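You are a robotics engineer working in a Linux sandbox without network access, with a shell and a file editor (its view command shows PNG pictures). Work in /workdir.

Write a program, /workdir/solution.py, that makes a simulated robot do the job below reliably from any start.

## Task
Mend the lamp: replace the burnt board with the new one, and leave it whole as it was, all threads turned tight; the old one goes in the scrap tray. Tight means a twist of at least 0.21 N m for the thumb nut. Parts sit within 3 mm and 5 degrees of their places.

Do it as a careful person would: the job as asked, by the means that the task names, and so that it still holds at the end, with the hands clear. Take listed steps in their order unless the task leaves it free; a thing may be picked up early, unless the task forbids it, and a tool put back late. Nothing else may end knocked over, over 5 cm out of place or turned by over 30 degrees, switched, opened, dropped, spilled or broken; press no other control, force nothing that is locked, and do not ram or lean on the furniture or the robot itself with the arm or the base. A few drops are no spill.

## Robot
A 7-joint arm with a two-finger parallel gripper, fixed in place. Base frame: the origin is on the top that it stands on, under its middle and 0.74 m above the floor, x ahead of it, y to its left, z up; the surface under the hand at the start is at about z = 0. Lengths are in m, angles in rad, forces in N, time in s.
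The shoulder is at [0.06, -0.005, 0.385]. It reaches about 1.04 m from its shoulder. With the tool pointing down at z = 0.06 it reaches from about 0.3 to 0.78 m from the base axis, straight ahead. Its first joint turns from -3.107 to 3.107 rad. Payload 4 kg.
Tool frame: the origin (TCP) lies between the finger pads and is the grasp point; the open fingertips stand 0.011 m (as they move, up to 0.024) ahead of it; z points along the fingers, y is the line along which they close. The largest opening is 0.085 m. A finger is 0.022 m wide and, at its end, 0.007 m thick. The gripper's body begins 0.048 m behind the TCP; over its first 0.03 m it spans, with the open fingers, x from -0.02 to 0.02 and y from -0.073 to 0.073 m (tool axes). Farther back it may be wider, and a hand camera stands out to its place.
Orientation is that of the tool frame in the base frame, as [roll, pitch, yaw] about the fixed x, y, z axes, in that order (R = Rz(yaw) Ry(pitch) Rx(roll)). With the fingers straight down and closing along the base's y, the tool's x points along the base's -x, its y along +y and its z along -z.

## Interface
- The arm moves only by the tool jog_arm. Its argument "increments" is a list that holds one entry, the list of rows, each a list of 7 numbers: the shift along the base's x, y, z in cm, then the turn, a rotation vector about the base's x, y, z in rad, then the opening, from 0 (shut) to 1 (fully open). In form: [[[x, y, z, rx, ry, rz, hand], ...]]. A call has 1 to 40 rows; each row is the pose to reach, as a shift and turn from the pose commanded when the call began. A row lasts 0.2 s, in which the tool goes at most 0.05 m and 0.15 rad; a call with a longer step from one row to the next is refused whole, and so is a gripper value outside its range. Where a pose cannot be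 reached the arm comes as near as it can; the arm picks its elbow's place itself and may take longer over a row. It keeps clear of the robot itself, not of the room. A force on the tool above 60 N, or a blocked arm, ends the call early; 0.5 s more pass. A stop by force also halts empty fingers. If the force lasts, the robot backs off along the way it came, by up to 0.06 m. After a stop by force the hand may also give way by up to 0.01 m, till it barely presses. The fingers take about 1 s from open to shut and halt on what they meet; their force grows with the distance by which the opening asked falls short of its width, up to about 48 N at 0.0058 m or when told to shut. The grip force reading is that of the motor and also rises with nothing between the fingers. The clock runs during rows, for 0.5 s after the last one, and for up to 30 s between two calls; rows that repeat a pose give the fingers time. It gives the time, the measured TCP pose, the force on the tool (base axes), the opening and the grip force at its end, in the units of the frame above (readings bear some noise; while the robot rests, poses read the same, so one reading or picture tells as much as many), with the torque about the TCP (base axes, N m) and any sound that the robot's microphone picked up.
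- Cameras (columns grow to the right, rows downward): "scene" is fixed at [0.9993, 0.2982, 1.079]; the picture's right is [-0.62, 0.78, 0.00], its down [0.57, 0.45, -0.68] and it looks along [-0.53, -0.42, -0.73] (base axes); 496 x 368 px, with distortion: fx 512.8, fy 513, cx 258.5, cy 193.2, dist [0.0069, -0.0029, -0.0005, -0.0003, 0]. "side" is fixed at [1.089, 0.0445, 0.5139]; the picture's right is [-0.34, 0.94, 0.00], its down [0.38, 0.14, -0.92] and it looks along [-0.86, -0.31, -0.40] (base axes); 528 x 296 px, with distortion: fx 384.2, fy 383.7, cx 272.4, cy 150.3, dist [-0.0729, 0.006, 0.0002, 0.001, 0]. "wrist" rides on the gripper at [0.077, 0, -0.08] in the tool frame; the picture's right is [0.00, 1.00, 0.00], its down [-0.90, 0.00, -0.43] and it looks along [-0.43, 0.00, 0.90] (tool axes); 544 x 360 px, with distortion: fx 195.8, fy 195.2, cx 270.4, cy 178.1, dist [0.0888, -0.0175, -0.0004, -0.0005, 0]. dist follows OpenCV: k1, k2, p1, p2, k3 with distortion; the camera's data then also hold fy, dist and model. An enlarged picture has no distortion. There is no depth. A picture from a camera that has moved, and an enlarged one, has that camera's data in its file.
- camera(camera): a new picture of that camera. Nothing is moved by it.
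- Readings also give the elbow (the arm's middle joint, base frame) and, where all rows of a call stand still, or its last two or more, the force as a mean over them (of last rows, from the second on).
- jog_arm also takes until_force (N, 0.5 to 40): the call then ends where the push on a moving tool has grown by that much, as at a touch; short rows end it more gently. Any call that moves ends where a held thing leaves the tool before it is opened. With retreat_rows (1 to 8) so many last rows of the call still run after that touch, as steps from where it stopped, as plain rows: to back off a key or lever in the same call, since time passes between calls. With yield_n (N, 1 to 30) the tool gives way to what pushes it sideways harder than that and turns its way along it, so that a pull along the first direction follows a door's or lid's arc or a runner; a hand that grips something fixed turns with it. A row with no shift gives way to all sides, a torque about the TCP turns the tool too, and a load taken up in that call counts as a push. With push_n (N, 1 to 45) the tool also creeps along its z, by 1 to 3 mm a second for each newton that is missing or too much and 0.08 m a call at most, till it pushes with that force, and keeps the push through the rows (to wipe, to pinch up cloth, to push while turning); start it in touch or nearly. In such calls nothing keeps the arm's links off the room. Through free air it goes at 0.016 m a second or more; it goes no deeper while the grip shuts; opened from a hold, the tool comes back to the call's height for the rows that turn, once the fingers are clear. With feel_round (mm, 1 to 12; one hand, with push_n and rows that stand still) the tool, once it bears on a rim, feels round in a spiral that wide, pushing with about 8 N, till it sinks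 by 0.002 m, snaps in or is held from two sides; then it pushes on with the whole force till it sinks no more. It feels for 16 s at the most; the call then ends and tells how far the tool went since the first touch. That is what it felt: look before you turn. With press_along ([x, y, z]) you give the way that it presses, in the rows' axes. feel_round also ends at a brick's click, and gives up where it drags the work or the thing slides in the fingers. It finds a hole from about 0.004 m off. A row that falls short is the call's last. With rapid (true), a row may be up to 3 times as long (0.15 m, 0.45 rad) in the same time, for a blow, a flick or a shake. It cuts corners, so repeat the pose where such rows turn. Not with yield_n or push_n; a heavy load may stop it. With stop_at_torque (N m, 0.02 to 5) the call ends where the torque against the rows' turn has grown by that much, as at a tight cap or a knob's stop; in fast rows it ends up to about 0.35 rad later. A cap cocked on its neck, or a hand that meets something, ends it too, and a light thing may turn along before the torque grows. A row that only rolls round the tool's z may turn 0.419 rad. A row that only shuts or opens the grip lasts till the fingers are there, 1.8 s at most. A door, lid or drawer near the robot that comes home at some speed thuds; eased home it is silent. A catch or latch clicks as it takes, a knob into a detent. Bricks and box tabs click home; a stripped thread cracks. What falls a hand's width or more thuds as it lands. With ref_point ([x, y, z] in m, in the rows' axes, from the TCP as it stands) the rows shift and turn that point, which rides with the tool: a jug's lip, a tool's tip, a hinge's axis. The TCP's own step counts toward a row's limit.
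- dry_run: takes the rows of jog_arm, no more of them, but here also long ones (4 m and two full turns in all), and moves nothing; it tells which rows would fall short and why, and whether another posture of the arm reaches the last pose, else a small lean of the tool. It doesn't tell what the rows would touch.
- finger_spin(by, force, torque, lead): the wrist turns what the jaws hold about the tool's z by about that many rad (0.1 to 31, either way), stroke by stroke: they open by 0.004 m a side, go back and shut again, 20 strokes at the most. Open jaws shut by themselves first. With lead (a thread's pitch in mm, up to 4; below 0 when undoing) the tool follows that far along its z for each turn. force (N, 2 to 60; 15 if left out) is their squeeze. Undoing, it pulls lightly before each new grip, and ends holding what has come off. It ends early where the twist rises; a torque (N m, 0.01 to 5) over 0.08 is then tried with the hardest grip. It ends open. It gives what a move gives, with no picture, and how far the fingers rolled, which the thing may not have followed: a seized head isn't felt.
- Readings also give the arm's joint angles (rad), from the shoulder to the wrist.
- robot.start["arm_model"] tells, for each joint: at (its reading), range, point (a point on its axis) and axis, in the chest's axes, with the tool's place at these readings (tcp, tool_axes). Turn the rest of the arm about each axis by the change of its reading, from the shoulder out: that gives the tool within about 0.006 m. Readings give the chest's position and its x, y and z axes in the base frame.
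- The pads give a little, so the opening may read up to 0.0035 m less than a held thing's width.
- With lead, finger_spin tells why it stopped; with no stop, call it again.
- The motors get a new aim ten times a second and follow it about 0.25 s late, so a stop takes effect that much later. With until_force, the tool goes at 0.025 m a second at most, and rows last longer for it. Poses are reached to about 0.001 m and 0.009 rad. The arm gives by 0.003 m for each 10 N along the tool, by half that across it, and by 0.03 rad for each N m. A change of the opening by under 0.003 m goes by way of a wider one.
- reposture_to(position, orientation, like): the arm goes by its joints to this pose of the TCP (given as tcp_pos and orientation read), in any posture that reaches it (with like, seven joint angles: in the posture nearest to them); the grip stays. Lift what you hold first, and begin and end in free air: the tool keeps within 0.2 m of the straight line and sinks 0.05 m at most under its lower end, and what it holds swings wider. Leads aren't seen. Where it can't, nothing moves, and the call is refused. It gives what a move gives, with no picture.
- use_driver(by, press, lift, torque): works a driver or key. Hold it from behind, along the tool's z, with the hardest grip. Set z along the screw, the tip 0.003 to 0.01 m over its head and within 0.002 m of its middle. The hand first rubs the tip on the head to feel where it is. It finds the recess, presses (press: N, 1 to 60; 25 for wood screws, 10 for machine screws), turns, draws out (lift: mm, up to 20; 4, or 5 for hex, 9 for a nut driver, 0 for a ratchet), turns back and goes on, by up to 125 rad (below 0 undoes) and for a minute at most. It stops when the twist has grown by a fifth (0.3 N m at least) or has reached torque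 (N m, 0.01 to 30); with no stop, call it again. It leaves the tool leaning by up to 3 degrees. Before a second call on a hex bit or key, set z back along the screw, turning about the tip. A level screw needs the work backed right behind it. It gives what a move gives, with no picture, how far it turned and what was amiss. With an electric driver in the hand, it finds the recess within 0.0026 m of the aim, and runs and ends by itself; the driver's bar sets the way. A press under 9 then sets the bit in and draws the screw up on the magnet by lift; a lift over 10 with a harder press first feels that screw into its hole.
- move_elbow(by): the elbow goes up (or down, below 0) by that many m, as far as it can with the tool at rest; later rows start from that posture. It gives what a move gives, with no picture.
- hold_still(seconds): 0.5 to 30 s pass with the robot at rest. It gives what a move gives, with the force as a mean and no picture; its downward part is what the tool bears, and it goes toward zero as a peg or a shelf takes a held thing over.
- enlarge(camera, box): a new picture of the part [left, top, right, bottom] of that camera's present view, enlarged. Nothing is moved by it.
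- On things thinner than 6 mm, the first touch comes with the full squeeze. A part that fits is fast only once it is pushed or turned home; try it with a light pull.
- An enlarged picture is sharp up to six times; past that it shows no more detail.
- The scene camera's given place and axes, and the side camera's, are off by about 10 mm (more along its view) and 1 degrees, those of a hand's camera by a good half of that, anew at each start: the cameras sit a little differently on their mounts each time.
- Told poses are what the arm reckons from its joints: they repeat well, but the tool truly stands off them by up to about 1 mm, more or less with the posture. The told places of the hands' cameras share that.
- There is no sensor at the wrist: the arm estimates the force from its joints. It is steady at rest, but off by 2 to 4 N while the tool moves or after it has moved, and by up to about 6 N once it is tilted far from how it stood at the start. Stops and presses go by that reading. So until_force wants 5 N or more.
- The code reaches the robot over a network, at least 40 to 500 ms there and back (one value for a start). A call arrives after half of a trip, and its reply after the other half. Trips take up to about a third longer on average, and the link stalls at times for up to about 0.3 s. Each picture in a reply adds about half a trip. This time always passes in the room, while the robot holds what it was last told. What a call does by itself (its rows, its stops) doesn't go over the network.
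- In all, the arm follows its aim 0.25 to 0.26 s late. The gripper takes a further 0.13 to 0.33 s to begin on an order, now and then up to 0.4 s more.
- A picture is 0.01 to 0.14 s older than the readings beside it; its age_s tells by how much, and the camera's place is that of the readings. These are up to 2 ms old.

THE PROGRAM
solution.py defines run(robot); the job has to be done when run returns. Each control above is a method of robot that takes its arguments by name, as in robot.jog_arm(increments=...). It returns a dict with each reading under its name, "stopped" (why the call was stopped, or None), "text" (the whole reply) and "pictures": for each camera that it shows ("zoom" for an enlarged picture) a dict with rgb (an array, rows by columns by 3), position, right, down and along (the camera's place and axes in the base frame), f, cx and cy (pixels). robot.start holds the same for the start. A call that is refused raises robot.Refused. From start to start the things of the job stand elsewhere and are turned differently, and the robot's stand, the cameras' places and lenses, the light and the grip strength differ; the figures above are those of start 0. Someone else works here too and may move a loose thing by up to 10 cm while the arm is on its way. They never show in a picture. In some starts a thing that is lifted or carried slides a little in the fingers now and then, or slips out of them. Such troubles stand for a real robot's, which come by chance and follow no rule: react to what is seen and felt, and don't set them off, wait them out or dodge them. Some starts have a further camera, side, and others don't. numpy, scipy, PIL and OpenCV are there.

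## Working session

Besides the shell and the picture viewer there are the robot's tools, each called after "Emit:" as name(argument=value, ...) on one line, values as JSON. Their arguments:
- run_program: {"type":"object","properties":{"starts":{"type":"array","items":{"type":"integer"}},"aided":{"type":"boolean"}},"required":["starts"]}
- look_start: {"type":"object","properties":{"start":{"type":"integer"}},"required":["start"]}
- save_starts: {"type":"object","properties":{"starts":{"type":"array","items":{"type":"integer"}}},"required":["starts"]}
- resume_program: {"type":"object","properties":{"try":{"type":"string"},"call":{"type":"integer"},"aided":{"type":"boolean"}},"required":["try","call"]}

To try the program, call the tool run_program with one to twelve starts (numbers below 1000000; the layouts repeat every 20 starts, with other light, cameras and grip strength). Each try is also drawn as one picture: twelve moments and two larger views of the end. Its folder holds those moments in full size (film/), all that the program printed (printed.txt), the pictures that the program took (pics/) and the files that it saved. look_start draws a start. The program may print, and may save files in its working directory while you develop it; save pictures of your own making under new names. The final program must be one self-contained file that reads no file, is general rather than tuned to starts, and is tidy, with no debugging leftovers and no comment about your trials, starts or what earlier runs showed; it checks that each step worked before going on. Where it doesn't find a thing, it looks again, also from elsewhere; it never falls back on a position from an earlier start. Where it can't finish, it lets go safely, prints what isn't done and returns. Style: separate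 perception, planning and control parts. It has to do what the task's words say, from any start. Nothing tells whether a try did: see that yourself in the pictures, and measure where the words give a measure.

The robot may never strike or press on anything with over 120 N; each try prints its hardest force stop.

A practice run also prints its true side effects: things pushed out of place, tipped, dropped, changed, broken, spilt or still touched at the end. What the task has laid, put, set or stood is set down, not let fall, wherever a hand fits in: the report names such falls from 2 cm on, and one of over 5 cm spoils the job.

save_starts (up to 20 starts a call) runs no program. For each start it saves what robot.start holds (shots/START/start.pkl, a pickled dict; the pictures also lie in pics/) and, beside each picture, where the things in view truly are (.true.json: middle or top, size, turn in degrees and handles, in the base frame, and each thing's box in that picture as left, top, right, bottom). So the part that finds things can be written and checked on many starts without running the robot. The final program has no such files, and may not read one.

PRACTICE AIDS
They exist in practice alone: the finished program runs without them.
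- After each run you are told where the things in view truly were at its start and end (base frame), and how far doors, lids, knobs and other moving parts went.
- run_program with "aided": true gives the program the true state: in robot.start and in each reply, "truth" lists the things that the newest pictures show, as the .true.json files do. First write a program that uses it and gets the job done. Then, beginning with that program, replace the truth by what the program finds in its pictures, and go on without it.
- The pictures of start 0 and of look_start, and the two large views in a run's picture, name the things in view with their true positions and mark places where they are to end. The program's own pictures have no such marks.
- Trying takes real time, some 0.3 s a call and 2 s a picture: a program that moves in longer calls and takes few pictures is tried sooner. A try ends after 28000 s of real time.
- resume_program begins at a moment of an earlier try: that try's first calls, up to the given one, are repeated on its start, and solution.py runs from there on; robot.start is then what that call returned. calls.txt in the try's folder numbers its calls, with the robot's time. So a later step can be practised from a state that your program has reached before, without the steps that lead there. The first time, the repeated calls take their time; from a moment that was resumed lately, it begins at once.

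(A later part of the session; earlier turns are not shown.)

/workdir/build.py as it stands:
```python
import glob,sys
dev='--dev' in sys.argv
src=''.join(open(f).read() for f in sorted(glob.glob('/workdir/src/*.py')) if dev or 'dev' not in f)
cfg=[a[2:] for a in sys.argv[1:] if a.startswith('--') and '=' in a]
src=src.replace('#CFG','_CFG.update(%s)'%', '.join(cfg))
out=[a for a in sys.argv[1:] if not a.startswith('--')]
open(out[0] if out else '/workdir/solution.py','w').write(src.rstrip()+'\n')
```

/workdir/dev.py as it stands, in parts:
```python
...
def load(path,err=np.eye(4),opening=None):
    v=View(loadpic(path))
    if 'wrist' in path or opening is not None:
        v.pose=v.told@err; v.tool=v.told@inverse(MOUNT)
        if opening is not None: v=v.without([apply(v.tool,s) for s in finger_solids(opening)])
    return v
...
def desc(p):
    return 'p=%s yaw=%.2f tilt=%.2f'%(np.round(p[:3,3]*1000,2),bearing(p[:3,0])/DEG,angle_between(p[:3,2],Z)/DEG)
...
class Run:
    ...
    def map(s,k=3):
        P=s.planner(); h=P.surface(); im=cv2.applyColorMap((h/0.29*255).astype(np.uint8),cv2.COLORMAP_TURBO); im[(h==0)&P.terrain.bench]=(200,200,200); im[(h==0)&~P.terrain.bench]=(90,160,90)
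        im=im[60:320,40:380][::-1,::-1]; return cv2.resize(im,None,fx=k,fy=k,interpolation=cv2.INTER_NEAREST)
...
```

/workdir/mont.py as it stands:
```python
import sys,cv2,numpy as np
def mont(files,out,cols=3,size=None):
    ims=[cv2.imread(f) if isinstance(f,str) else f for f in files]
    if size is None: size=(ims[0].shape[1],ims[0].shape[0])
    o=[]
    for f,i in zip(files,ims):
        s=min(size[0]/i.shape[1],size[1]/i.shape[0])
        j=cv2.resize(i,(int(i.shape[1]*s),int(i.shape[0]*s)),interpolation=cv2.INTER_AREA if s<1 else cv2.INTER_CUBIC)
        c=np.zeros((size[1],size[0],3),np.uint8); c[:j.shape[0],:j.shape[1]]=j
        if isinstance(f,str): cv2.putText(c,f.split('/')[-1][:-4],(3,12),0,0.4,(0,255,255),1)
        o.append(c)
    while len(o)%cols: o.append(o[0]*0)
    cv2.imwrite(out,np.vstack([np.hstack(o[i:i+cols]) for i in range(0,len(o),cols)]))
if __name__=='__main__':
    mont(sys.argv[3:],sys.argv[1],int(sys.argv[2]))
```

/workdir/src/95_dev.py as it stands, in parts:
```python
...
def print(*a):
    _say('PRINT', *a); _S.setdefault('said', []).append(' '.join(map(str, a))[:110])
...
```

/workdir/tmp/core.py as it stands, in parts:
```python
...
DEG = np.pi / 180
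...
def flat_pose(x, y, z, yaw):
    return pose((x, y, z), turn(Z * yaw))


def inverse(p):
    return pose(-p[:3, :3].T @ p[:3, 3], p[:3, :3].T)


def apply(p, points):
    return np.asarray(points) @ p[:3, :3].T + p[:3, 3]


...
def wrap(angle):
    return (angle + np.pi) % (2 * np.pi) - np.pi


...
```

```bash
cd /workdir && cat > t15.py <<'E'
from dev import *
R=Run(sys.argv[1]); cv2.imwrite('tmp/m.png',R.map())
for n,p,seat,spot in R.st['things']: print(n, None if p is None else desc(inverse(R.lamp)@p), '' if spot is None else desc(inverse(R.lamp)@spot))
E
python3 t15.py 019_start32; grep -n -A400 "^\[7[3-9][0-9] " runs/019_start21/log.txt | sed -n '1,400p' | awk -F'] ' '{print}' | cut -c1-190 | grep -v "jog_arm" | head -80
```

```text
shield p=[ 0.  0. 96.] yaw=-0.00 tilt=0.00 p=[   0. -135.    7.] yaw=-0.00 tilt=0.00
window p=[ 0.  0. 93.] yaw=-0.00 tilt=0.00 p=[ -75. -225.    6.] yaw=-0.00 tilt=0.00
reflector p=[ 0.  0. 80.] yaw=-0.00 tilt=0.00 
first thumb nut p=[ 85.   0. 113.] yaw=-0.00 tilt=0.00 
second thumb nut p=[-85.   0. 113.] yaw=-0.00 tilt=0.00 
burnt board p=[ 0.  0. 64.] yaw=-0.00 tilt=0.00 
new board p=[-229.98  -62.35    9.01] yaw=176.26 tilt=0.01 
scrap tray p=[379.57  51.9   15.26] yaw=-0.03 tilt=0.30 
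178:[732 1206s]    confirm NUT (266.5 318.9 113.3 y-105.4 t0.4) q0.95 err [-0.5 -1.1  1.3] yaw 89.6 true tilt 0 
179:[732 1206s] PRINT The second thumb nut stands a twist of 0.37 N m.
180:[736 1210s]    confirm NUT (386.5 439.3 118.2 y-75.3 t0.5) q0.96 err [-0.5 -0.7  1.2] yaw -71.3 true tilt 0 
181:[736 1210s] tighten first thumb nut   q [ 0.8  0.8 -0.3  1.4  0.2  1.  -0.3]
182:[741 1215s]    confirm NUT (386.7 439.3 118.1 y-75.4 t0.6) q0.90 err [-0.3 -0.7  1.1] yaw -71.4 true tilt 0 
184:[774 1260s]    -> strain -0.03 of 0.38
186-[801 1295s]    -> strain 0.08 of 0.38
188-[825 1327s]    -> strain 0.06 of 0.38
190-[856 1373s]    -> strain 0.20 of 0.38
192-[880 1406s]    -> strain 0.12 of 0.34
194-[907 1440s]    -> strain -0.09 of 0.31
196-[932 1473s]    -> strain -0.04 of 0.31
198-[957 1506s]    -> strain 0.17 of 0.31
200-[975 1541s]    -> strain 0.29 of 0.28
201-[982 1549s]    confirm NUT (387.0 439.4 115.9 y-75.4 t0.6) q0.97 err [ 0.  -0.6  1.9] yaw -67.4 true tilt 0 
202-[982 1549s] PRINT Trying again: the first thumb nut stands proud.
203-[982 1549s] recover  q [ 0.9  0.7 -0.1  1.4  0.1  1.  -0.2]
204-[987 1554s]    confirm NUT (387.0 439.3 116.0 y-75.4 t0.6) q0.97 err [-0.  -0.7  2. ] yaw -67.4 true tilt 0 
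205-[987 1554s] tighten first thumb nut   q [ 0.9  0.7 -0.1  1.4  0.1  1.  -0.2]
206-[992 1559s]    confirm NUT (387.0 439.5 115.5 y-75.4 t0.6) q0.91 err [-0.  -0.5  1.5] yaw -67.4 true tilt 0 
208-[1025 1603s]    -> strain 0.22 of 0.38
210-[1046 1632s]    -> strain -0.01 of 0.34
212-[1068 1660s]    -> strain 0.38 of 0.34
213-[1075 1668s]    confirm NUT (387.1 439.5 115.4 y-75.4 t0.5) q0.96 err [ 0.1 -0.5  1.4] yaw -85.4 true tilt 0 
214-[1075 1668s] PRINT Trying again: the first thumb nut stands proud.
215-[1075 1668s] recover  q [ 1.2  0.8  0.6  1.4 -0.5  1.1  0.2]
216-[1080 1673s]    confirm NUT (386.9 439.6 115.5 y-75.4 t0.5) q0.96 err [-0.1 -0.4  1.5] yaw -85.4 true tilt 0 
217-[1080 1673s] tighten first thumb nut   q [ 1.2  0.8  0.6  1.4 -0.5  1.1  0.2]
218-[1085 1678s]    confirm NUT (386.9 439.5 114.8 y-75.3 t0.6) q0.93 err [-0.1 -0.5  0.8] yaw -85.3 true tilt 0 
220-[1116 1719s]    -> strain 0.30 of 0.38
222-[1140 1751s]    -> strain 0.11 of 0.34
224-[1159 1777s]    -> strain 0.36 of 0.31
225-[1166 1785s]    confirm NUT (386.7 439.4 114.9 y-75.3 t0.7) q0.96 err [-0.3 -0.6  1.9] yaw 30.7 true tilt 0 
226-[1166 1785s] PRINT The first thumb nut stands a twist of 0.36 N m.
227-[1170 1789s]    confirm NUT (266.4 318.7 113.8 y-105.4 t0.5) q0.96 err [-0.6 -1.3  0.8] yaw 89.6 true tilt 0 
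228-[1170 1789s] tighten second thumb nut   q [ 1.2  0.4  0.2  2.  -0.2  0.7 -0.1]
229-[1175 1794s]    confirm NUT (266.6 319.1 113.9 y-105.4 t0.5) q0.92 err [-0.4 -0.9  0.9] yaw 89.6 true tilt 0 
230-[1187 1809s]    -> strain 0.49 of 0.38
231-[1194 1818s]    confirm NUT (266.7 318.8 114.2 y-105.4 t0.6) q0.95 err [-0.3 -1.2  1.2] yaw 89.6 true tilt 0 
232-[1194 1818s] PRINT The second thumb nut stands a twist of 0.49 N m.
233-[1197 1822s]    confirm SHIELD (326.7 378.3 95.9 y44.4 t0.0) q0.82 err [-0.3 -0.7 -0.1] yaw -0.6 true tilt 0 
234-[1198 1824s] PRINT The lamp is mended and the burnt board is in the scrap tray.
235-[1198 1824s] end; real 1429 s
```

View /workdir/tmp/m.png

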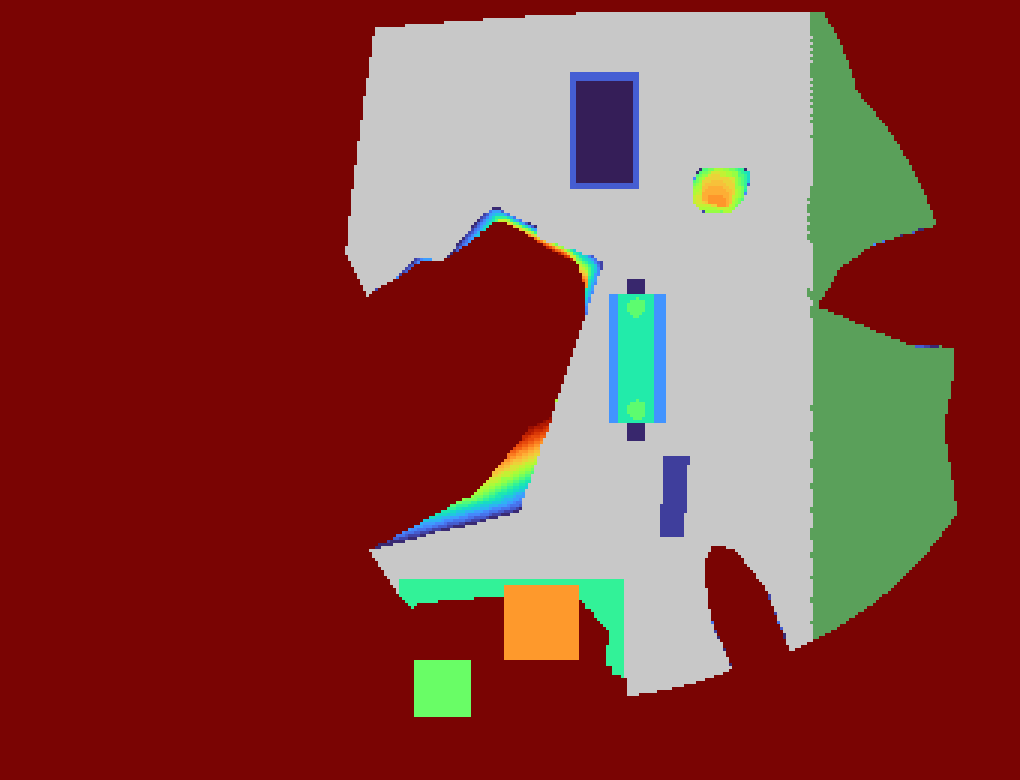

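```bash
cd /workdir && cat > t16.py <<'E'
from dev import *
for s in range(20):
    d={}
    for f in glob.glob(f'shots/{s}/pics/*.true.json'):
        t=json.load(open(f))
        for x in (t['things'] if isinstance(t,dict) else t): d[x['name']]=x
    l=d['reflector']; L=flat_pose(*l['centre'][:2],0,l['yaw']*DEG)
    f=lambda n: (apply(inverse(L),d[n]['centre'])[:2].round(3).tolist(),round(wrap((d[n]['yaw']-l['yaw'])*DEG)/DEG)) if n in d else None
    print(s,'lamp',np.round(l['centre'][:2],3),l['yaw'],'leaflet',f('leaflet'),'board',f('board'),'robot',apply(inverse(L),[0,0,0])[:2].round(2))
E
python3 t16.py; grep -v jog_arm runs/019_start31/log.txt | sed -n '10,60p' | cut -c1-200; grep -E "jog_arm" runs/019_start31/log.txt | sed -n '1,22p' | cut -c1-200
```

```text
0 lamp [ 0.5   -0.187] -180.0 leaflet None board ([0.01, 0.138], -127) robot [ 0.5  -0.19]
1 lamp [0.327 0.38 ] 45.0 leaflet ([-0.072, 0.33], 8) board ([-0.18, -0.024], -74) robot [-0.5  -0.04]
2 lamp [0.4   0.137] 0.0 leaflet ([-0.043, 0.344], 1) board ([-0.235, 0.109], 61) robot [-0.4  -0.14]
3 lamp [0.35  0.187] 0.0 leaflet None board ([-0.353, 0.07], 147) robot [-0.35 -0.19]
4 lamp [ 0.55  -0.187] -180.0 leaflet None board ([-0.361, -0.026], -94) robot [ 0.55 -0.19]
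5 lamp [0.521 0.257] -135.0 leaflet ([-0.088, 0.274], -15) board ([-0.326, -0.035], -57) robot [ 0.55 -0.19]
6 lamp [0.4   0.137] 0.0 leaflet ([0.035, 0.369], -1) board ([-0.097, 0.191], -166) robot [-0.4  -0.14]
7 lamp [ 0.5   -0.187] -180.0 leaflet ([0.079, 0.346], -10) board ([-0.361, 0.143], 24) robot [ 0.5  -0.19]
8 lamp [0.469 0.238] 45.0 leaflet None board ([-0.247, -0.143], -85) robot [-0.5   0.16]
9 lamp [ 0.55  -0.187] -180.0 leaflet None board ([-0.212, -0.07], 18) robot [ 0.55 -0.19]
10 lamp [ 0.5   -0.163] 0.0 leaflet ([-0.096, 0.284], -7) board ([-0.219, 0.068], -151) robot [-0.5   0.16]
11 lamp [0.45  0.187] 0.0 leaflet ([-0.035, 0.309], 6) board ([-0.416, 0.109], -166) robot [-0.45 -0.19]
12 lamp [ 0.5   -0.163] 0.0 leaflet None board ([-0.23, -0.063], 176) robot [-0.5   0.16]
13 lamp [ 0.55  -0.187] -180.0 leaflet ([0.113, 0.308], -3) board ([-0.385, 0.014], -56) robot [ 0.55 -0.19]
14 lamp [0.469 0.238] 45.0 leaflet ([0.006, 0.301], 0) board ([-0.224, 0.049], 111) robot [-0.5   0.16]
15 lamp [0.469 0.238] 45.0 leaflet ([-0.038, 0.344], -12) board ([-0.355, -0.11], 58) robot [-0.5   0.16]
16 lamp [0.257 0.451] 45.0 leaflet ([0.01, 0.327], 10) board ([-0.23, 0.093], -113) robot [-0.5  -0.14]
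17 lamp [0.539 0.168] 45.0 leaflet ([0.112, 0.324], -7) board ([-0.218, 0.085], 154) robot [-0.5   0.26]
18 lamp [ 0.45  -0.187] -180.0 leaflet None board ([-0.375, -0.023], -178) robot [ 0.45 -0.19]
19 lamp [ 0.38  -0.115] -45.0 leaflet ([-0.068, 0.274], -11) board ([-0.44, 0.093], -50) robot [-0.35 -0.19]
[25 63s]    -> [('shield', '(0.0 -135.0 7.0 y-0.0 t0.0)'), ('window', '(0.0 120.0 6.0 y-0.0 t0.0)'), ('reflecto', '(195.0 15.0 7.0 y90.0 t0.0)'), ('first th', '(-165.0 105.0 10.0 y-0.0 t0.0)'), ('seco
[27 70s] reposture (286.9 353.4 380.0 y57.3 t180.0)  q [ 0.7  0.3 -0.5  1.6  0.2  1.3 -0.1]
[32 77s]    confirm NUT (533.6 186.4 113.0 y-0.5 t0.0) q0.93 err [-1.4 -0.6 -0. ] yaw -0.5 true tilt 0 
[32 77s] take first thumb nut (533.6 186.4 129.0 y29.5 t180.0) 0.05  q [ 0.5  0.7  0.3  1.6 -0.2  0.9 -0.2]
[37 83s]    confirm NUT (533.8 185.9 113.0 y-0.5 t0.0) q0.94 err [-1.2 -1.1 -0. ] yaw -0.5 true tilt 0 
[42 90s] unscrew first thumb nut  q [ 0.4  0.8  0.1  1.6 -0.1  0.7  0.2]
[117 231s]    find_in_hand NUT (534.4 185.9 131.8 y-0.8 t0.2) q0.84 err [ 0.4 -1.1 -0.2] yaw 28.2 true tilt 1 from (533.5 186.2 131.9 y-0.8 t0.1)
[117 231s]    -> grip x-0.5 y0.5 z16.6 pitch 0.3 w0.0276
[117 231s]    -> armed None
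[121 243s]    find_in_hand NUT (284.0 294.3 24.5 y-120.7 t0.3) q0.81 err [-1.  -0.7  0.5] yaw 28.3 true tilt 0 from (284.5 293.4 24.0 y-120.7 t0.2)
[121 243s]    -> grip x-0.8 y-0.5 z16.1 pitch 0.7 w0.0276
[125 249s]    -> ('let go at (284.8 293.6 10.0 y-120.5 t0.0)', 'tool (286.3 293.7 61.9 y7.5 t179.4)')
[130 256s]    confirm NUT (284.7 293.9 10.0 y-120.5 t0.0) q0.88 err [-1.3 -1.1  0. ] yaw 28.5 true tilt 0 
[134 260s]    confirm NUT (363.3 186.6 113.0 y-0.5 t0.0) q0.96 err [-1.7 -0.4 -0. ] yaw -0.5 true tilt 0 
[134 260s] take second thumb nut (363.3 186.6 129.0 y59.5 t180.0) 0.05  q [ 0.8  0.4  0.4  2.1 -0.2  0.7 -0.3]
[139 267s]    confirm NUT (364.4 185.4 113.0 y-0.5 t0.0) q0.87 err [-0.6 -1.6 -0. ] yaw -0.5 true tilt 0 
[146 277s] PRINT Trying again: the second thumb nut is caught.
[146 277s] recover  q [ 0.6  0.6  0.   2.2 -0.   0.4  0.5]
[150 283s] hunt second thumb nut  q [ 0.6  0.5  0.   2.1 -0.   0.5  0.5]
[150 283s] study second thumb nut [0.364 0.185 0.   ] {'close': False} q [ 0.6  0.5  0.   2.1 -0.   0.5  0.5]
[160 300s]    -> (['(364.0 186.9 114.0 y-0.5 t2.0) q0.86', '(363.8 187.0 114.4 y-77.5 t6.4) q0.78', '(362.5 185.5 115.9 y128.9 t33.1) q0.67'], 'err [-1.  -0.1  1. ] yaw -0.5 true tilt 0')
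[160 300s] study second thumb nut [0.364 0.187 0.114] {'close': True} q [ 0.9  0.4  0.4  2.1 -0.3  0.7 -0.9]
[171 325s]    -> (['(364.2 186.7 115.1 y-0.5 t1.4) q0.90', '(364.0 186.6 115.2 y-102.3 t4.6) q0.84', '(364.1 186.7 115.2 y-172.0 t2.6) q0.83'], 'err [-0.8 -0.3  2.1] yaw -0.5 true tilt 0')
[171 325s] take second thumb nut (364.2 186.7 131.0 y29.5 t180.0) 0.05  q [ 0.4  0.4 -0.2  2.1  0.1  0.7  1.1]
[176 345s]    confirm NUT (363.3 185.2 112.7 y-0.6 t3.9) q0.88 err [-1.7 -1.8 -0.3] yaw -0.6 true tilt 0 
[183 355s] PRINT Trying again: the second thumb nut is caught.
[183 355s] recover  q [ 0.6  0.6  0.1  2.2 -0.2  0.4  0.2]
[187 360s] hunt second thumb nut  q [ 0.7  0.5  0.2  2.1 -0.1  0.6  0.1]
[187 360s] study second thumb nut [0.363 0.185 0.   ] {'close': False} q [ 0.7  0.5  0.2  2.1 -0.1  0.6  0.1]
[197 378s]    -> (['(364.1 186.7 114.5 y-0.5 t2.4) q0.88', '(362.4 185.2 116.8 y108.8 t47.5) q0.68', '(364.9 186.6 121.3 y-132.2 t168.3) q0.65'], 'err [-0.9 -0.3  1.5] yaw -0.5 true tilt 0')
[197 378s] study second thumb nut [0.364 0.187 0.115] {'close': True} q [ 0.4  0.4 -0.1  2.1  0.1  0.7  1.1]
[208 402s]    -> (['(364.2 186.8 115.3 y-0.5 t2.1) q0.96', '(364.1 186.8 115.3 y78.1 t4.4) q0.89', '(364.1 186.7 115.3 y140.8 t4.8) q0.88'], 'err [-0.8 -0.2  2.3] yaw -0.5 true tilt 0')
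[208 402s] take second thumb nut (364.2 186.8 131.1 y-0.5 t180.0) 0.05  q [ 0.9  0.4  0.5  2.1 -0.3  0.7 -0.9]
[213 421s]    confirm NUT (363.7 186.4 113.7 y-0.6 t2.2) q0.93 err [-1.3 -0.6  0.7] yaw -0.6 true tilt 0 
[218 428s] unscrew second thumb nut  q [ 0.7  0.6  0.2  2.2 -0.3  0.4 -0.3]
[294 564s]    find_in_hand NUT (363.6 186.9 131.1 y-0.8 t2.1) q0.83 err [-0.4 -1.1  1.1] yaw 11.2 true tilt 1 from (362.8 187.4 131.1 y-0.8 t2.1)
[294 564s]    -> grip x-0.2 y0.2 z17.0 pitch -0.6 w0.0281
[294 564s]    -> armed None
[298 572s]    find_in_hand NUT (194.8 295.4 23.7 y-120.5 t0.5) q0.85 err [-1.2 -0.6  0.7] yaw 11.5 true tilt 2 from (195.4 294.6 24.0 y-120.5 t0.2)
[298 572s]    -> grip x-0.6 y-0.7 z17.3 pitch -0.2 w0.0281
[302 578s]    -> ('let go at (194.8 294.5 10.0 y-120.5 t0.0)', 'tool (194.9 295.2 63.0 y17.7 t178.2)')
[307 583s]    confirm NUT (194.5 294.5 10.0 y-120.5 t0.0) q0.92 err [-1.5 -0.5  0. ] yaw 11.5 true tilt 0 
[310 589s]    confirm SHIELD (448.8 187.5 96.0 y-0.6 t0.0) q0.91 err [-1.2  0.5 -0. ] yaw -0.6 true tilt 0 
[310 589s] take shield (448.8 187.5 110.7 y-0.6 t180.0) 0.08  q [ 0.9  0.6  0.6  1.9 -0.5  0.8 -0. ]
[314 594s]    confirm SHIELD (449.3 187.1 96.0 y-0.5 t0.0) q0.86 err [-0.7  0.1 -0. ] yaw -0.5 true tilt 0 
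[322 605s]    find_in_hand SHIELD (449.8 187.8 127.2 y-0.6 t0.0) q0.46 err [-0.2 -0.2 -0.8] yaw -0.6 true tilt 0 from (448.9 187.3 128.3 y-0.5 t0.0)
[322 605s]    -> grip x0.3 y-0.5 z15.4 pitch 0.1 w0.0580
[322 605s]    -> armed None
[325 610s]    find_in_hand SHIELD (448.0 52.3 21.5 y-0.6 t0.4) q0.49 err [-1.   0.3 -1.5] yaw -0.6 true tilt 0 from (448.3 52.2 21.2 y-0.6 t0.0)
[325 610s]    -> grip x0.1 y-0.6 z15.1 pitch -0.3 w0.0580
[329 616s]    -> ('let go at (447.6 52.1 7.0 y-0.5 t0.0)', 'tool (446.9 51.2 56.9 y-0.5 t179.7)')
[100 203s]     jog_arm {'until_force': 6.0} stopped in row 2: the force on the tool changed by as much a [] z134.7 F [2.1, 2.3, -0.6] Mz -0.05 w 0.0276
[108 217s]     jog_arm {'until_force': 6.0} stopped in row 3: the force on the tool changed by as much a [] z136.3 F [-0.4, 2.2, 1.0] Mz -0.07 w 0.0276
[123 246s]     jog_arm {'until_force': 6.0} stopped in row 5: the force on the tool changed by as much a [] z26.6 F [1.3, -0.4, 2.1] Mz -0.02 w 0.0276
[146 277s]     jog_arm {'until_force': 16} stopped in row 3: the force on the tool changed by as much a [] z129.2 F [-1.2, 3.6, 1.6] Mz 0.0 w 0.0281
[147 279s]     jog_arm {'until_force': 16} stopped in row 3: the force on the tool changed by as much a [] z129.2 F [-0.8, 3.6, 1.1] Mz -0.01 w 0.0281
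[148 280s]     jog_arm {'until_force': 6.0} stopped in row 2: the force on the tool changed by as much a [] z129.2 F [-0.1, 3.8, 1.7] Mz -0.01 w 0.0281
[183 355s]     jog_arm {'until_force': 16} stopped in row 3: the force on the tool changed by as much a [] z131.4 F [0.9, 1.8, 2.0] Mz -0.03 w 0.0281
[184 356s]     jog_arm {'until_force': 16} stopped in row 3: the force on the tool changed by as much a [] z131.4 F [0.3, 2.2, 1.7] Mz -0.06 w 0.0281
[185 357s]     jog_arm {'until_force': 6.0} stopped in row 2: the force on the tool changed by as much a [] z131.4 F [0.7, 1.6, 2.3] Mz -0.07 w 0.0281
[268 522s]     jog_arm {'until_force': 6.0} stopped in row 2: the force on the tool changed by as much a [] z135.2 F [3.8, -2.7, 1.1] Mz -0.05 w 0.0276
[276 535s]     jog_arm {'until_force': 6.0} stopped in row 3: the force on the tool changed by as much a [] z136.2 F [1.1, 0.4, 0.6] Mz -0.03 w 0.0276
[284 549s]     jog_arm {'until_force': 6.0} stopped in row 2: the force on the tool changed by as much a [] z135.9 F [2.7, 1.1, 1.2] Mz -0.05 w 0.0281
[300 575s]     jog_arm {'until_force': 6.0} stopped in row 5: the force on the tool changed by as much a [] z27.8 F [1.3, 0.6, 3.0] Mz 0.01 w 0.0281
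[327 613s]     jog_arm {'until_force': 6.0} stopped in row 6: the force on the tool changed by as much a [] z21.4 F [2.0, 0.6, 3.8] Mz -0.01 w 0.058
[352 650s]     jog_arm {'until_force': 6.0} stopped in row 6: the force on the tool changed by as much a [] z23.9 F [0.8, -0.3, 0.0] Mz 0.02 w 0.0481
[380 690s]     jog_arm {'until_force': 6.0} stopped in row 6: the force on the tool changed by as much a [] z23.5 F [0.6, -0.7, -3.8] Mz -0.02 w 0.0481
[410 738s]     jog_arm {'until_force': 6.0} stopped in row 7: the force on the tool changed by as much a [] z31.7 F [0.9, 2.2, 1.9] Mz 0.04 w 0.0359
[440 793s]     jog_arm {'until_force': 6.0} stopped in row 7: the force on the tool changed by as much a [] z26.3 F [1.5, -1.3, 0.1] Mz -0.12 w 0.0359
[465 836s]     jog_arm {'until_force': 6} stopped in row 4: the force on the tool changed by as much a [] z88.0 F [-1.0, -0.6, 1.7] Mz -0.12 w 0.0359
[466 839s]     jog_arm {'push_n': 10, 'feel_round': 3.0, 'press_along': [0, 0, -1]} stopped in row 3: it sank and bears again, or is held from t [] z81.0 F [2.3, -0.2, 0.7] Mz -0.07 w 0.0359
[494 879s]     jog_arm {'until_force': 6} stopped in row 14: the force on the tool changed by as much  [] z97.1 F [0.8, 0.6, -0.4] Mz 0.01 w 0.0481
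[522 917s]     jog_arm {'until_force': 6} stopped in row 11: the force on the tool changed by as much  [] z111.1 F [0.5, 2.4, -1.4] Mz 0.04 w 0.0481
```

```bash
cd /workdir && awk -F'[][ ]' '$2>=560 && $2<=1170' runs/019_start21/log.txt | sed -e 's/stopped in row/r/; s/the force on the tool changed by as much a*/F/; s/jog_arm//' | cut -c1-170 | grep -v -E "find_in|grip x|armed" | head -70; sed -n '760,775p' runs/019_start21/calls.txt
```

```text
[566 940s] insert (266.6 318.2 113.0 y-105.3 t0.0)  q [ 1.4  0.9 -0.   2.2  0.3  0.1 -0.4]
[574 954s]      {'until_force': 6} r 5: F [] z133.9 F [-0.4, -0.6, 1.5] Mz 0.18 w 0.0271
[576 957s]    -> ('let go at (266.6 318.2 119.0 y-105.3 t0.0)', 'tool (266.3 318.5 168.9 y44.7 t178.4)')
[581 962s]    confirm NUT (266.3 318.5 119.4 y-105.3 t0.2) q0.96 err [-0.7 -1.5  0.4] yaw 70.7 true tilt 0 
[581 962s] tighten second thumb nut   q [ 0.9  0.4 -0.2  2.   0.1  0.7 -0.3]
[586 967s]    confirm NUT (266.4 318.7 119.2 y-105.3 t0.3) q0.92 err [-0.6 -1.3  0.2] yaw 70.7 true tilt 0 
[662 1115s]      {'stop_at_torque': 0.315} r 13: the torque grew by the amount asked; the  [] z130.2 F [-0.9, 0.3, 1.6] Mz -0.2 w 0.0271
[680 1138s]    -> strain 0.06 of 0.38
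[684 1145s]      {'stop_at_torque': 0.315} r 3: the torque grew by the amount asked; the c [] z130.0 F [0.7, -1.4, 2.3] Mz -0.19 w 0.0277
[704 1170s]    -> strain 0.34 of 0.38
[711 1180s]      {'stop_at_torque': 0.315} r 2: the torque grew by the amount asked; the c [] z129.5 F [0.3, 1.2, 2.6] Mz -0.24 w 0.0267
[725 1198s]    -> strain 0.37 of 0.34
[732 1206s]    confirm NUT (266.5 318.9 113.3 y-105.4 t0.4) q0.95 err [-0.5 -1.1  1.3] yaw 89.6 true tilt 0 
[732 1206s] PRINT The second thumb nut stands a twist of 0.37 N m.
[736 1210s]    confirm NUT (386.5 439.3 118.2 y-75.3 t0.5) q0.96 err [-0.5 -0.7  1.2] yaw -71.3 true tilt 0 
[736 1210s] tighten first thumb nut   q [ 0.8  0.8 -0.3  1.4  0.2  1.  -0.3]
[741 1215s]    confirm NUT (386.7 439.3 118.1 y-75.4 t0.6) q0.90 err [-0.3 -0.7  1.1] yaw -71.4 true tilt 0 
[754 1235s]      {'stop_at_torque': 0.315} r 8: the torque grew by the amount asked; the c [] z134.1 F [0.3, 0.8, 0.7] Mz 0.09 w 0.0271
[774 1260s]    -> strain -0.03 of 0.38
[781 1270s]      {'stop_at_torque': 0.315} r 3: the torque grew by the amount asked; the c [] z135.0 F [1.6, -0.6, 2.2] Mz -0.06 w 0.0271
[801 1295s]    -> strain 0.08 of 0.38
[806 1304s]      {'stop_at_torque': 0.315} r 5: the torque grew by the amount asked; the c [] z134.5 F [-0.4, -1.1, 1.7] Mz -0.27 w 0.0271
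[825 1327s]    -> strain 0.06 of 0.38
[836 1348s]      {'stop_at_torque': 0.315} r 3: the torque grew by the amount asked; the c [] z133.0 F [-0.3, 3.0, 0.9] Mz 0.02 w 0.0271
[856 1373s]    -> strain 0.20 of 0.38
[860 1380s]      {'stop_at_torque': 0.315} r 3: the torque grew by the amount asked; the c [] z133.8 F [0.4, 1.2, -0.5] Mz -0.1 w 0.0271
[880 1406s]    -> strain 0.12 of 0.34
[887 1415s]      {'stop_at_torque': 0.315} r 2: the torque grew by the amount asked; the c [] z133.4 F [-0.6, 1.9, 0.6] Mz -0.02 w 0.0277
[907 1440s]    -> strain -0.09 of 0.31
[912 1448s]      {'stop_at_torque': 0.315} r 3: the torque grew by the amount asked; the c [] z133.2 F [-0.9, 0.7, 1.0] Mz -0.09 w 0.0277
[932 1473s]    -> strain -0.04 of 0.31
[939 1483s]      {'stop_at_torque': 0.315} r 3: the torque grew by the amount asked; the c [] z133.4 F [-0.7, -1.5, 1.4] Mz -0.03 w 0.0267
[957 1506s]    -> strain 0.17 of 0.31
[968 1532s]      {'stop_at_torque': 0.315} r 12: the torque grew by the amount asked; the  [] z132.8 F [0.8, 1.2, 2.5] Mz 0.18 w 0.0267
[975 1541s]    -> strain 0.29 of 0.28
[982 1549s]    confirm NUT (387.0 439.4 115.9 y-75.4 t0.6) q0.97 err [ 0.  -0.6  1.9] yaw -67.4 true tilt 0 
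[982 1549s] PRINT Trying again: the first thumb nut stands proud.
[982 1549s] recover  q [ 0.9  0.7 -0.1  1.4  0.1  1.  -0.2]
[987 1554s]    confirm NUT (387.0 439.3 116.0 y-75.4 t0.6) q0.97 err [-0.  -0.7  2. ] yaw -67.4 true tilt 0 
[987 1554s] tighten first thumb nut   q [ 0.9  0.7 -0.1  1.4  0.1  1.  -0.2]
[992 1559s]    confirm NUT (387.0 439.5 115.5 y-75.4 t0.6) q0.91 err [-0.  -0.5  1.5] yaw -67.4 true tilt 0 
[1005 1577s]      {'stop_at_torque': 0.315} r 3: the torque grew by the amount asked; the c [] z132.5 F [-0.6, -0.6, 2.3] Mz -0.04 w 0.0271
[1025 1603s]    -> strain 0.22 of 0.38
[1029 1610s]      {'stop_at_torque': 0.315} r 3: the torque grew by the amount asked; the c [] z131.6 F [-0.6, 0.9, 0.6] Mz -0.11 w 0.0271
[1046 1632s]    -> strain -0.01 of 0.34
[1053 1641s]      {'stop_at_torque': 0.315} r 3: the torque grew by the amount asked; the c [] z131.1 F [-0.5, 0.8, 1.7] Mz -0.26 w 0.0267
[1068 1660s]    -> strain 0.38 of 0.34
[1075 1668s]    confirm NUT (387.1 439.5 115.4 y-75.4 t0.5) q0.96 err [ 0.1 -0.5  1.4] yaw -85.4 true tilt 0 
[1075 1668s] PRINT Trying again: the first thumb nut stands proud.
[1075 1668s] recover  q [ 1.2  0.8  0.6  1.4 -0.5  1.1  0.2]
[1080 1673s]    confirm NUT (386.9 439.6 115.5 y-75.4 t0.5) q0.96 err [-0.1 -0.4  1.5] yaw -85.4 true tilt 0 
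[1080 1673s] tighten first thumb nut   q [ 1.2  0.8  0.6  1.4 -0.5  1.1  0.2]
[1085 1678s]    confirm NUT (386.9 439.5 114.8 y-75.3 t0.6) q0.93 err [-0.1 -0.5  0.8] yaw -85.3 true tilt 0 
[1096 1693s]      {'stop_at_torque': 0.315} r 2: the torque grew by the amount asked; the c [] z131.9 F [-1.0, 0.3, 2.6] Mz -0.02 w 0.0281
[1116 1719s]    -> strain 0.30 of 0.38
[1121 1726s]      {'stop_at_torque': 0.315} r 2: the torque grew by the amount asked; the c [] z131.7 F [0.6, 0.6, 2.9] Mz -0.3 w 0.0281
[1140 1751s]    -> strain 0.11 of 0.34
[1147 1761s]      {'stop_at_torque': 0.315} r 3: the torque grew by the amount asked; the c [] z131.2 F [1.1, 2.1, 0.3] Mz -0.08 w 0.0271
[1159 1777s]    -> strain 0.36 of 0.31
[1166 1785s]    confirm NUT (386.7 439.4 114.9 y-75.3 t0.7) q0.96 err [-0.3 -0.6  1.9] yaw 30.7 true tilt 0 
[1166 1785s] PRINT The first thumb nut stands a twist of 0.36 N m.
[1170 1789s]    confirm NUT (266.4 318.7 113.8 y-105.4 t0.5) q0.96 err [-0.6 -1.3  0.8] yaw 89.6 true tilt 0 
[1170 1789s] tighten second thumb nut   q [ 1.2  0.4  0.2  2.  -0.2  0.7 -0.1]
760 1242.5 s jog_arm
761 1243.7 s jog_arm
762 1245.0 s jog_arm
763 1246.2 s jog_arm
764 1247.5 s jog_arm
765 1248.7 s jog_arm
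766 1250.0 s jog_arm
767 1251.2 s jog_arm
768 1252.5 s jog_arm
769 1253.7 s jog_arm
770 1254.9 s jog_arm
771 1256.2 s jog_arm
772 1257.4 s jog_arm
773 1258.7 s jog_arm
774 1259.9 s jog_arm
775 1261.4 s jog_arm
```

```bash
cd /workdir && for s in 20 21 23 24 25 27 30 31 33 36; do echo "== $s: $(grep -E "run_down|tighten|stop_at_torque|-> strain" runs/019_start$s/log.txt | sed -E 's/.*run_down.*/RD/; s/.*tighten (.).*/| T\1/; s/.*stopped in row ([0-9]+).* z([0-9.]+) F.*Mz ([-0-9.]+) .*/r\1(\3)/; s/.*strain ([-0-9.]+) of.*/s\1/' | tr '\n' ' ')"; done; sed -n 1,3p runs/019_start21/printed.txt | cut -c1-300; ls runs/019_start21
```

```text
== 20: RD | Ts r10(0.06) s0.13 r2(-0.39) s0.39 | Tf s0.17 r3(0.02) s0.51 | Ts s0.50 
== 21: RD r15(0.15) | Ts r13(-0.2) s0.06 r3(-0.19) s0.34 r2(-0.24) s0.37 | Tf r8(0.09) s-0.03 r3(-0.06) s0.08 r5(-0.27) s0.06 r3(0.02) s0.20 r3(-0.1) s0.12 r2(-0.02) s-0.09 r3(-0.09) s-0.04 r3(-0.03) s0.17 r12(0.18) s0.29 | Tf r3(-0.04) s0.22 r3(-0.11) s-0.01 r3(-0.26) s0.38 | Tf r2(-0.02) s0.30 r2(-0.3) s0.11 r3(-0.08) s0.36 | Ts s0.49 
== 23: RD | Ts r11(0.04) s0.05 r2(-0.34) s0.56 | Tf s-0.07 r6(0.03) s-0.08 r6(0.0) s-0.02 r3(-0.14) s0.40 | Ts s0.49 
== 24: RD | Ts r9(-0.04) s0.05 r2(-0.27) s0.49 | Tf r4(0.0) s0.48 | Ts s0.39 
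== 25: RD | Ts r13(-0.31) s0.41 | Tf r5(0.01) s0.42 | Ts s0.40 
== 27: RD | Ts r11(-0.33) s0.45 | Tf r15(-0.25) s0.43 | Ts s0.39 
== 30: RD | Ts r10(-0.29) s0.23 r2(-0.59) s0.35 | Tf r5(-0.16) s0.42 | Ts s0.38 
== 31: RD | Ts r10(-0.07) s0.30 r2(-0.39) s0.49 | Tf r6(-0.1) s0.16 r2(-0.19) s0.46 | Ts s0.50 
== 33: RD | Ts r10(0.09) s0.38 | Tf s0.10 r3(-0.15) s0.56 | Ts s0.41 
== 36: RD | Ts r11(-0.21) s0.42 | Tf r15(-0.42) s0.49 | Ts s0.44 
7 lines; last: The lamp is mended and the burnt board is in the scrap tray.
calls.txt
film
film.png
log.txt
pics
printed.txt
solution.py
state.pkl
```

```bash
cd /workdir && f(){ awk -F'[][ ]' -v a=$2 -v b=$3 '$2>=a && $2<=b' runs/019_start$1/log.txt | sed -e 's/stopped in row/r/; s/the force on the tool changed by as much a*/F/; s/jog_arm//' | grep -v -E "armed" | cut -c1-210; }; f 23 345 450; echo; f 25 345 420
```

```text
[345 664s]    -> ('let go at (730.3 239.0 13.0 y-0.3 t0.0)', 'tool (731.3 238.1 64.0 y-0.8 t180.0)')
[349 669s]    confirm BURNT_BOARD (730.9 239.4 12.8 y-0.6 t0.1) q0.81 err [ 0.9 -0.6 -0.2] yaw -0.6 true tilt 0 
[352 673s]    confirm TRAY (730.3 238.9 15.0 y179.8 t0.0) q0.95  
[356 685s]    confirm NEW_BOARD (-3.5 256.3 9.0 y-33.2 t0.0) q0.89 err [-0.5 -0.7 -0. ] yaw -0.2 true tilt 0 
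[356 685s] nudge new board  q [ 1.6  0.9 -0.4  1.8  0.3  1.   0.5]
[356 685s] PRINT Trying again: the new board lies where the hand cannot get at it.
[356 685s] recover  q [ 1.6  0.9 -0.4  1.8  0.3  1.   0.5]
[357 688s] hunt new board  q [ 1.5  0.9 -0.4  1.7  0.3  1.1  0.5]
[357 688s] study new board [-0.003  0.256  0.   ] {'close': False} q [ 1.5  0.9 -0.4  1.7  0.3  1.1  0.5]
[366 704s]    -> (['(-3.7 256.8 9.0 y147.0 t0.0) q0.89', '(-9.5 247.1 18.0 y144.0 t90.0) q0.49', '(349.8 183.7 64.5 y-4.0 t1.0) q0.00'], 'err [-0.7 -0.2 -0. ] yaw 0.0 true tilt 0')
[366 704s] study new board [-0.004  0.257  0.009] {'close': True} q [ 1.4  0.5 -0.5  2.1  0.3  0.8 -1.5]
[368 716s] reposture (286.9 353.4 380.0 y57.3 t180.0)  q [ 0.6  0.3 -0.5  1.6  0.2  1.3 -0.2]
[378 736s]    -> (['(-3.7 256.9 9.0 y-33.5 t0.0) q0.84', '(-3.6 257.0 9.0 y-33.2 t179.9) q0.58', '(-8.3 249.6 18.0 y147.0 t90.0) q0.45'], 'err [-0.7 -0.1 -0. ] yaw -0.5 true tilt 0')
[378 736s] nudge new board  q [ 1.4  1.  -0.7  1.7  0.5  1.2  0.7]
[385 762s] hunt new board  q [ 1.4  1.  -0.3  1.7  0.   1.  -0.3]
[385 762s] study new board [0.035 0.315 0.   ] {'close': False} q [ 1.4  1.  -0.3  1.7  0.   1.  -0.3]
[391 776s] reposture (286.9 353.4 380.0 y57.3 t180.0)  q [ 0.7  0.3 -0.4  1.6  0.1  1.3 -0.1]
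[398 789s]    -> (['(32.2 288.4 9.0 y-73.5 t0.0) q0.91', '(19.1 284.5 18.0 y105.9 t90.0) q0.45', '(351.3 186.1 65.4 y0.8 t2.2) q0.00'], 'err [-0.8  0.4 -0. ] yaw -0.5 true tilt 0')
[398 789s] study new board [0.032 0.288 0.009] {'close': True} q [ 1.1  0.4 -0.7  2.2  0.4  0.7  0.7]
[407 809s]    -> (['(32.3 288.1 9.0 y-73.6 t0.0) q0.86', '(31.9 288.3 17.9 y115.4 t90.0) q0.44', '(32.3 288.1 9.0 y-73.6 t180.0) q0.26'], 'err [-0.7  0.1 -0. ] yaw -0.6 true tilt 0')
[407 809s] take new board (32.3 288.1 25.3 y106.4 t180.0) 0.058  q [ 1.7  0.8  0.1  1.9 -0.1  0.8 -1.1]
[411 822s]    confirm NEW_BOARD (32.0 286.8 9.0 y-73.6 t0.0) q0.95 err [-1.  -1.2 -0. ] yaw -0.6 true tilt 0 
[421 835s]    find_in_hand NEW_BOARD (31.6 286.9 22.4 y-73.5 t0.2) q0.92 err [-0.4 -1.1 -0.6] yaw -0.5 true tilt 0 from (32.0 286.9 22.6 y-73.6 t0.1)
[421 835s]    -> grip x0.4 y-0.4 z17.0 pitch 0.2 w0.0360
[421 835s] insert (350.5 187.0 64.0 y179.7 t0.0)  q [ 1.7  0.8  0.1  2.4  0.5 -0.1 -0.3]
[425 847s]    find_in_hand NEW_BOARD (350.5 187.5 71.6 y179.9 t0.3) q0.92 err [-0.5  0.5  0.6] yaw -0.1 true tilt 0 from (350.1 187.0 78.1 y179.7 t0.2)
[425 847s]    -> grip x0.7 y-0.9 z23.5 pitch 0.5 w0.0360
[429 854s]      {'until_force': 6} r 6: F [] z88.1 F [-0.2, -0.3, -1.2] Mz 0.07 w 0.036
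[431 857s]    -> ('let go at (350.5 187.0 64.0 y179.7 t0.0)', 'tool (349.6 186.3 123.5 y-0.2 t179.6)')
[435 862s]    confirm NEW_BOARD (350.8 187.4 64.0 y179.7 t0.0) q0.90 err [-0.2  1.4 -0. ] yaw -0.3 true tilt 0 
[438 868s]    confirm REFLECTOR (439.8 -38.3 7.0 y0.1 t0.0) q0.91 err [-0.2  0.7 -0. ] yaw 0.1 true tilt 0 
[438 868s] take reflector (439.8 -38.3 23.7 y0.1 t180.0) 0.07  q [-0.1  0.8  0.   1.8 -0.   0.7  0.1]
[442 874s]    confirm REFLECTOR (439.9 -38.2 7.0 y-0.1 t0.0) q0.95 err [-0.1  0.8 -0. ] yaw -0.1 true tilt 0 

[345 593s]    confirm BURNT_BOARD (290.0 -49.7 13.0 y44.8 t0.0) q0.84 err [-1.  -0.7 -0. ] yaw -0.2 true tilt 0 
[348 597s]    confirm TRAY (289.3 -48.4 15.0 y45.0 t0.0) q0.97  
[352 608s]    confirm NEW_BOARD (726.3 515.2 9.0 y-12.2 t0.0) q0.63 err [-0.7  3.2 -0. ] yaw -0.2 true tilt 0 
[352 608s] nudge new board  q [ 0.7  1.3  0.2  0.6 -0.2  0.9 -0.8]
[352 608s] PRINT Trying again: the new board lies where the hand cannot get at it.
[352 608s] recover  q [ 0.7  1.3  0.2  0.6 -0.2  0.9 -0.8]
[353 612s] hunt new board  q [ 0.7  1.2  0.2  0.7 -0.2  0.9 -0.8]
[353 612s] study new board [0.726 0.515 0.   ] {'close': False} q [ 0.7  1.2  0.2  0.7 -0.2  0.9 -0.8]
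[362 626s]    -> (['(725.9 512.2 9.0 y-12.5 t0.0) q0.87', '(951.3 155.7 8.8 y-7.8 t180.0) q0.50', '(947.2 180.8 18.0 y-11.9 t90.0) q0.40'], 'err [-1.1  0.2 -0. ] yaw -0.5 true tilt 0')
[362 626s] study new board [0.726 0.512 0.009] {'close': True} q [ 0.6  1.1 -0.3  0.8  0.3  0.9  1.1]
[371 644s]    -> (['(725.7 512.4 9.0 y-12.4 t0.0) q0.84', '(731.8 521.3 18.0 y-30.4 t90.0) q0.08', '(668.1 475.3 18.0 y-101.9 t90.0) q0.07'], 'err [-1.3  0.4  0. ] yaw -0.4 true tilt 0')
[371 644s] take new board (699.5 518.2 26.4 y-12.4 t135.0) 0.058  q [ 0.7  1.3  0.2  0.7 -0.2  0.9 -1.1]
[375 654s]    confirm NEW_BOARD (725.2 513.5 9.0 y-12.3 t0.0) q0.89 err [-1.8  1.5 -0. ] yaw -0.3 true tilt 0 
[383 665s]    find_in_hand NEW_BOARD (725.9 514.2 24.5 y-12.3 t3.1) q0.87 err [-2.1  0.2  1.5] yaw 0.7 true tilt 0 from (725.4 514.1 22.9 y-12.2 t0.1)
[383 665s]    -> grip x8.2 y-0.2 z30.7 pitch 48.4 w0.0359
[386 672s]    find_in_hand NEW_BOARD (436.7 490.8 23.6 y45.1 t0.1) q0.76 err [-1.3 -0.2  2.6] yaw 0.1 true tilt 3 from (436.6 490.2 23.2 y45.1 t0.2)
[386 672s]    -> grip x8.8 y-0.5 z30.7 pitch 48.6 w0.0359
[388 674s]      {'until_force': 6.0} r 4: F [] z27.8 F [0.6, -0.2, 0.3] Mz -0.06 w 0.0359
[390 678s]    -> ('let go at (436.4 490.4 9.0 y44.8 t0.0)', 'tool (416.8 470.5 63.5 y44.6 t131.5)')
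[394 684s]    confirm NEW_BOARD (436.9 491.0 9.0 y44.8 t0.0) q0.89 err [-1.1  0.  -0. ] yaw -0.2 true tilt 0 
[394 684s] take new board (436.9 491.0 25.3 y44.8 t180.0) 0.058  q [ 0.6  1.1 -0.7  1.1  0.7  1.1 -0.5]
[398 689s]    confirm NEW_BOARD (436.3 490.7 9.0 y44.7 t0.0) q0.90 err [-1.7 -0.3 -0. ] yaw -0.3 true tilt 0 
[407 700s]    find_in_hand NEW_BOARD (435.6 491.6 22.6 y44.7 t0.5) q0.87 err [-1.4 -0.4  0.6] yaw -0.3 true tilt 0 from (436.2 491.6 22.2 y44.7 t0.1)
[407 700s]    -> grip x-0.4 y-0.4 z15.8 pitch -0.3 w0.0359
[407 700s] insert (520.4 256.8 64.0 y44.8 t0.0)  q [ 0.7  1.2 -0.6  1.1  0.7  1.  -0.6]
[410 707s]    find_in_hand NEW_BOARD (519.8 256.4 78.6 y44.7 t0.6) q0.82 err [-1.2 -0.6  1.6] yaw -0.3 true tilt 1 from (520.0 256.2 77.8 y44.7 t0.1)
[410 707s]    -> grip x-0.4 y-0.7 z15.0 pitch -0.9 w0.0359
[414 712s]      {'until_force': 6} r 4: F [] z88.2 F [0.1, -0.8, -0.6] Mz -0.09 w 0.0359
[415 714s]      {'push_n': 10, 'feel_round': 3.0, 'press_along': [0, 0, -1]} r 3: it sank and bears again, or is held from t [] z80.2 F [-1.1, 0.8, 0.7] Mz -0.12 w 0.0359
[417 717s]    -> ('let go at (520.4 256.8 64.0 y44.8 t0.0)', 'tool (521.3 255.7 115.1 y44.9 t179.9)')
```

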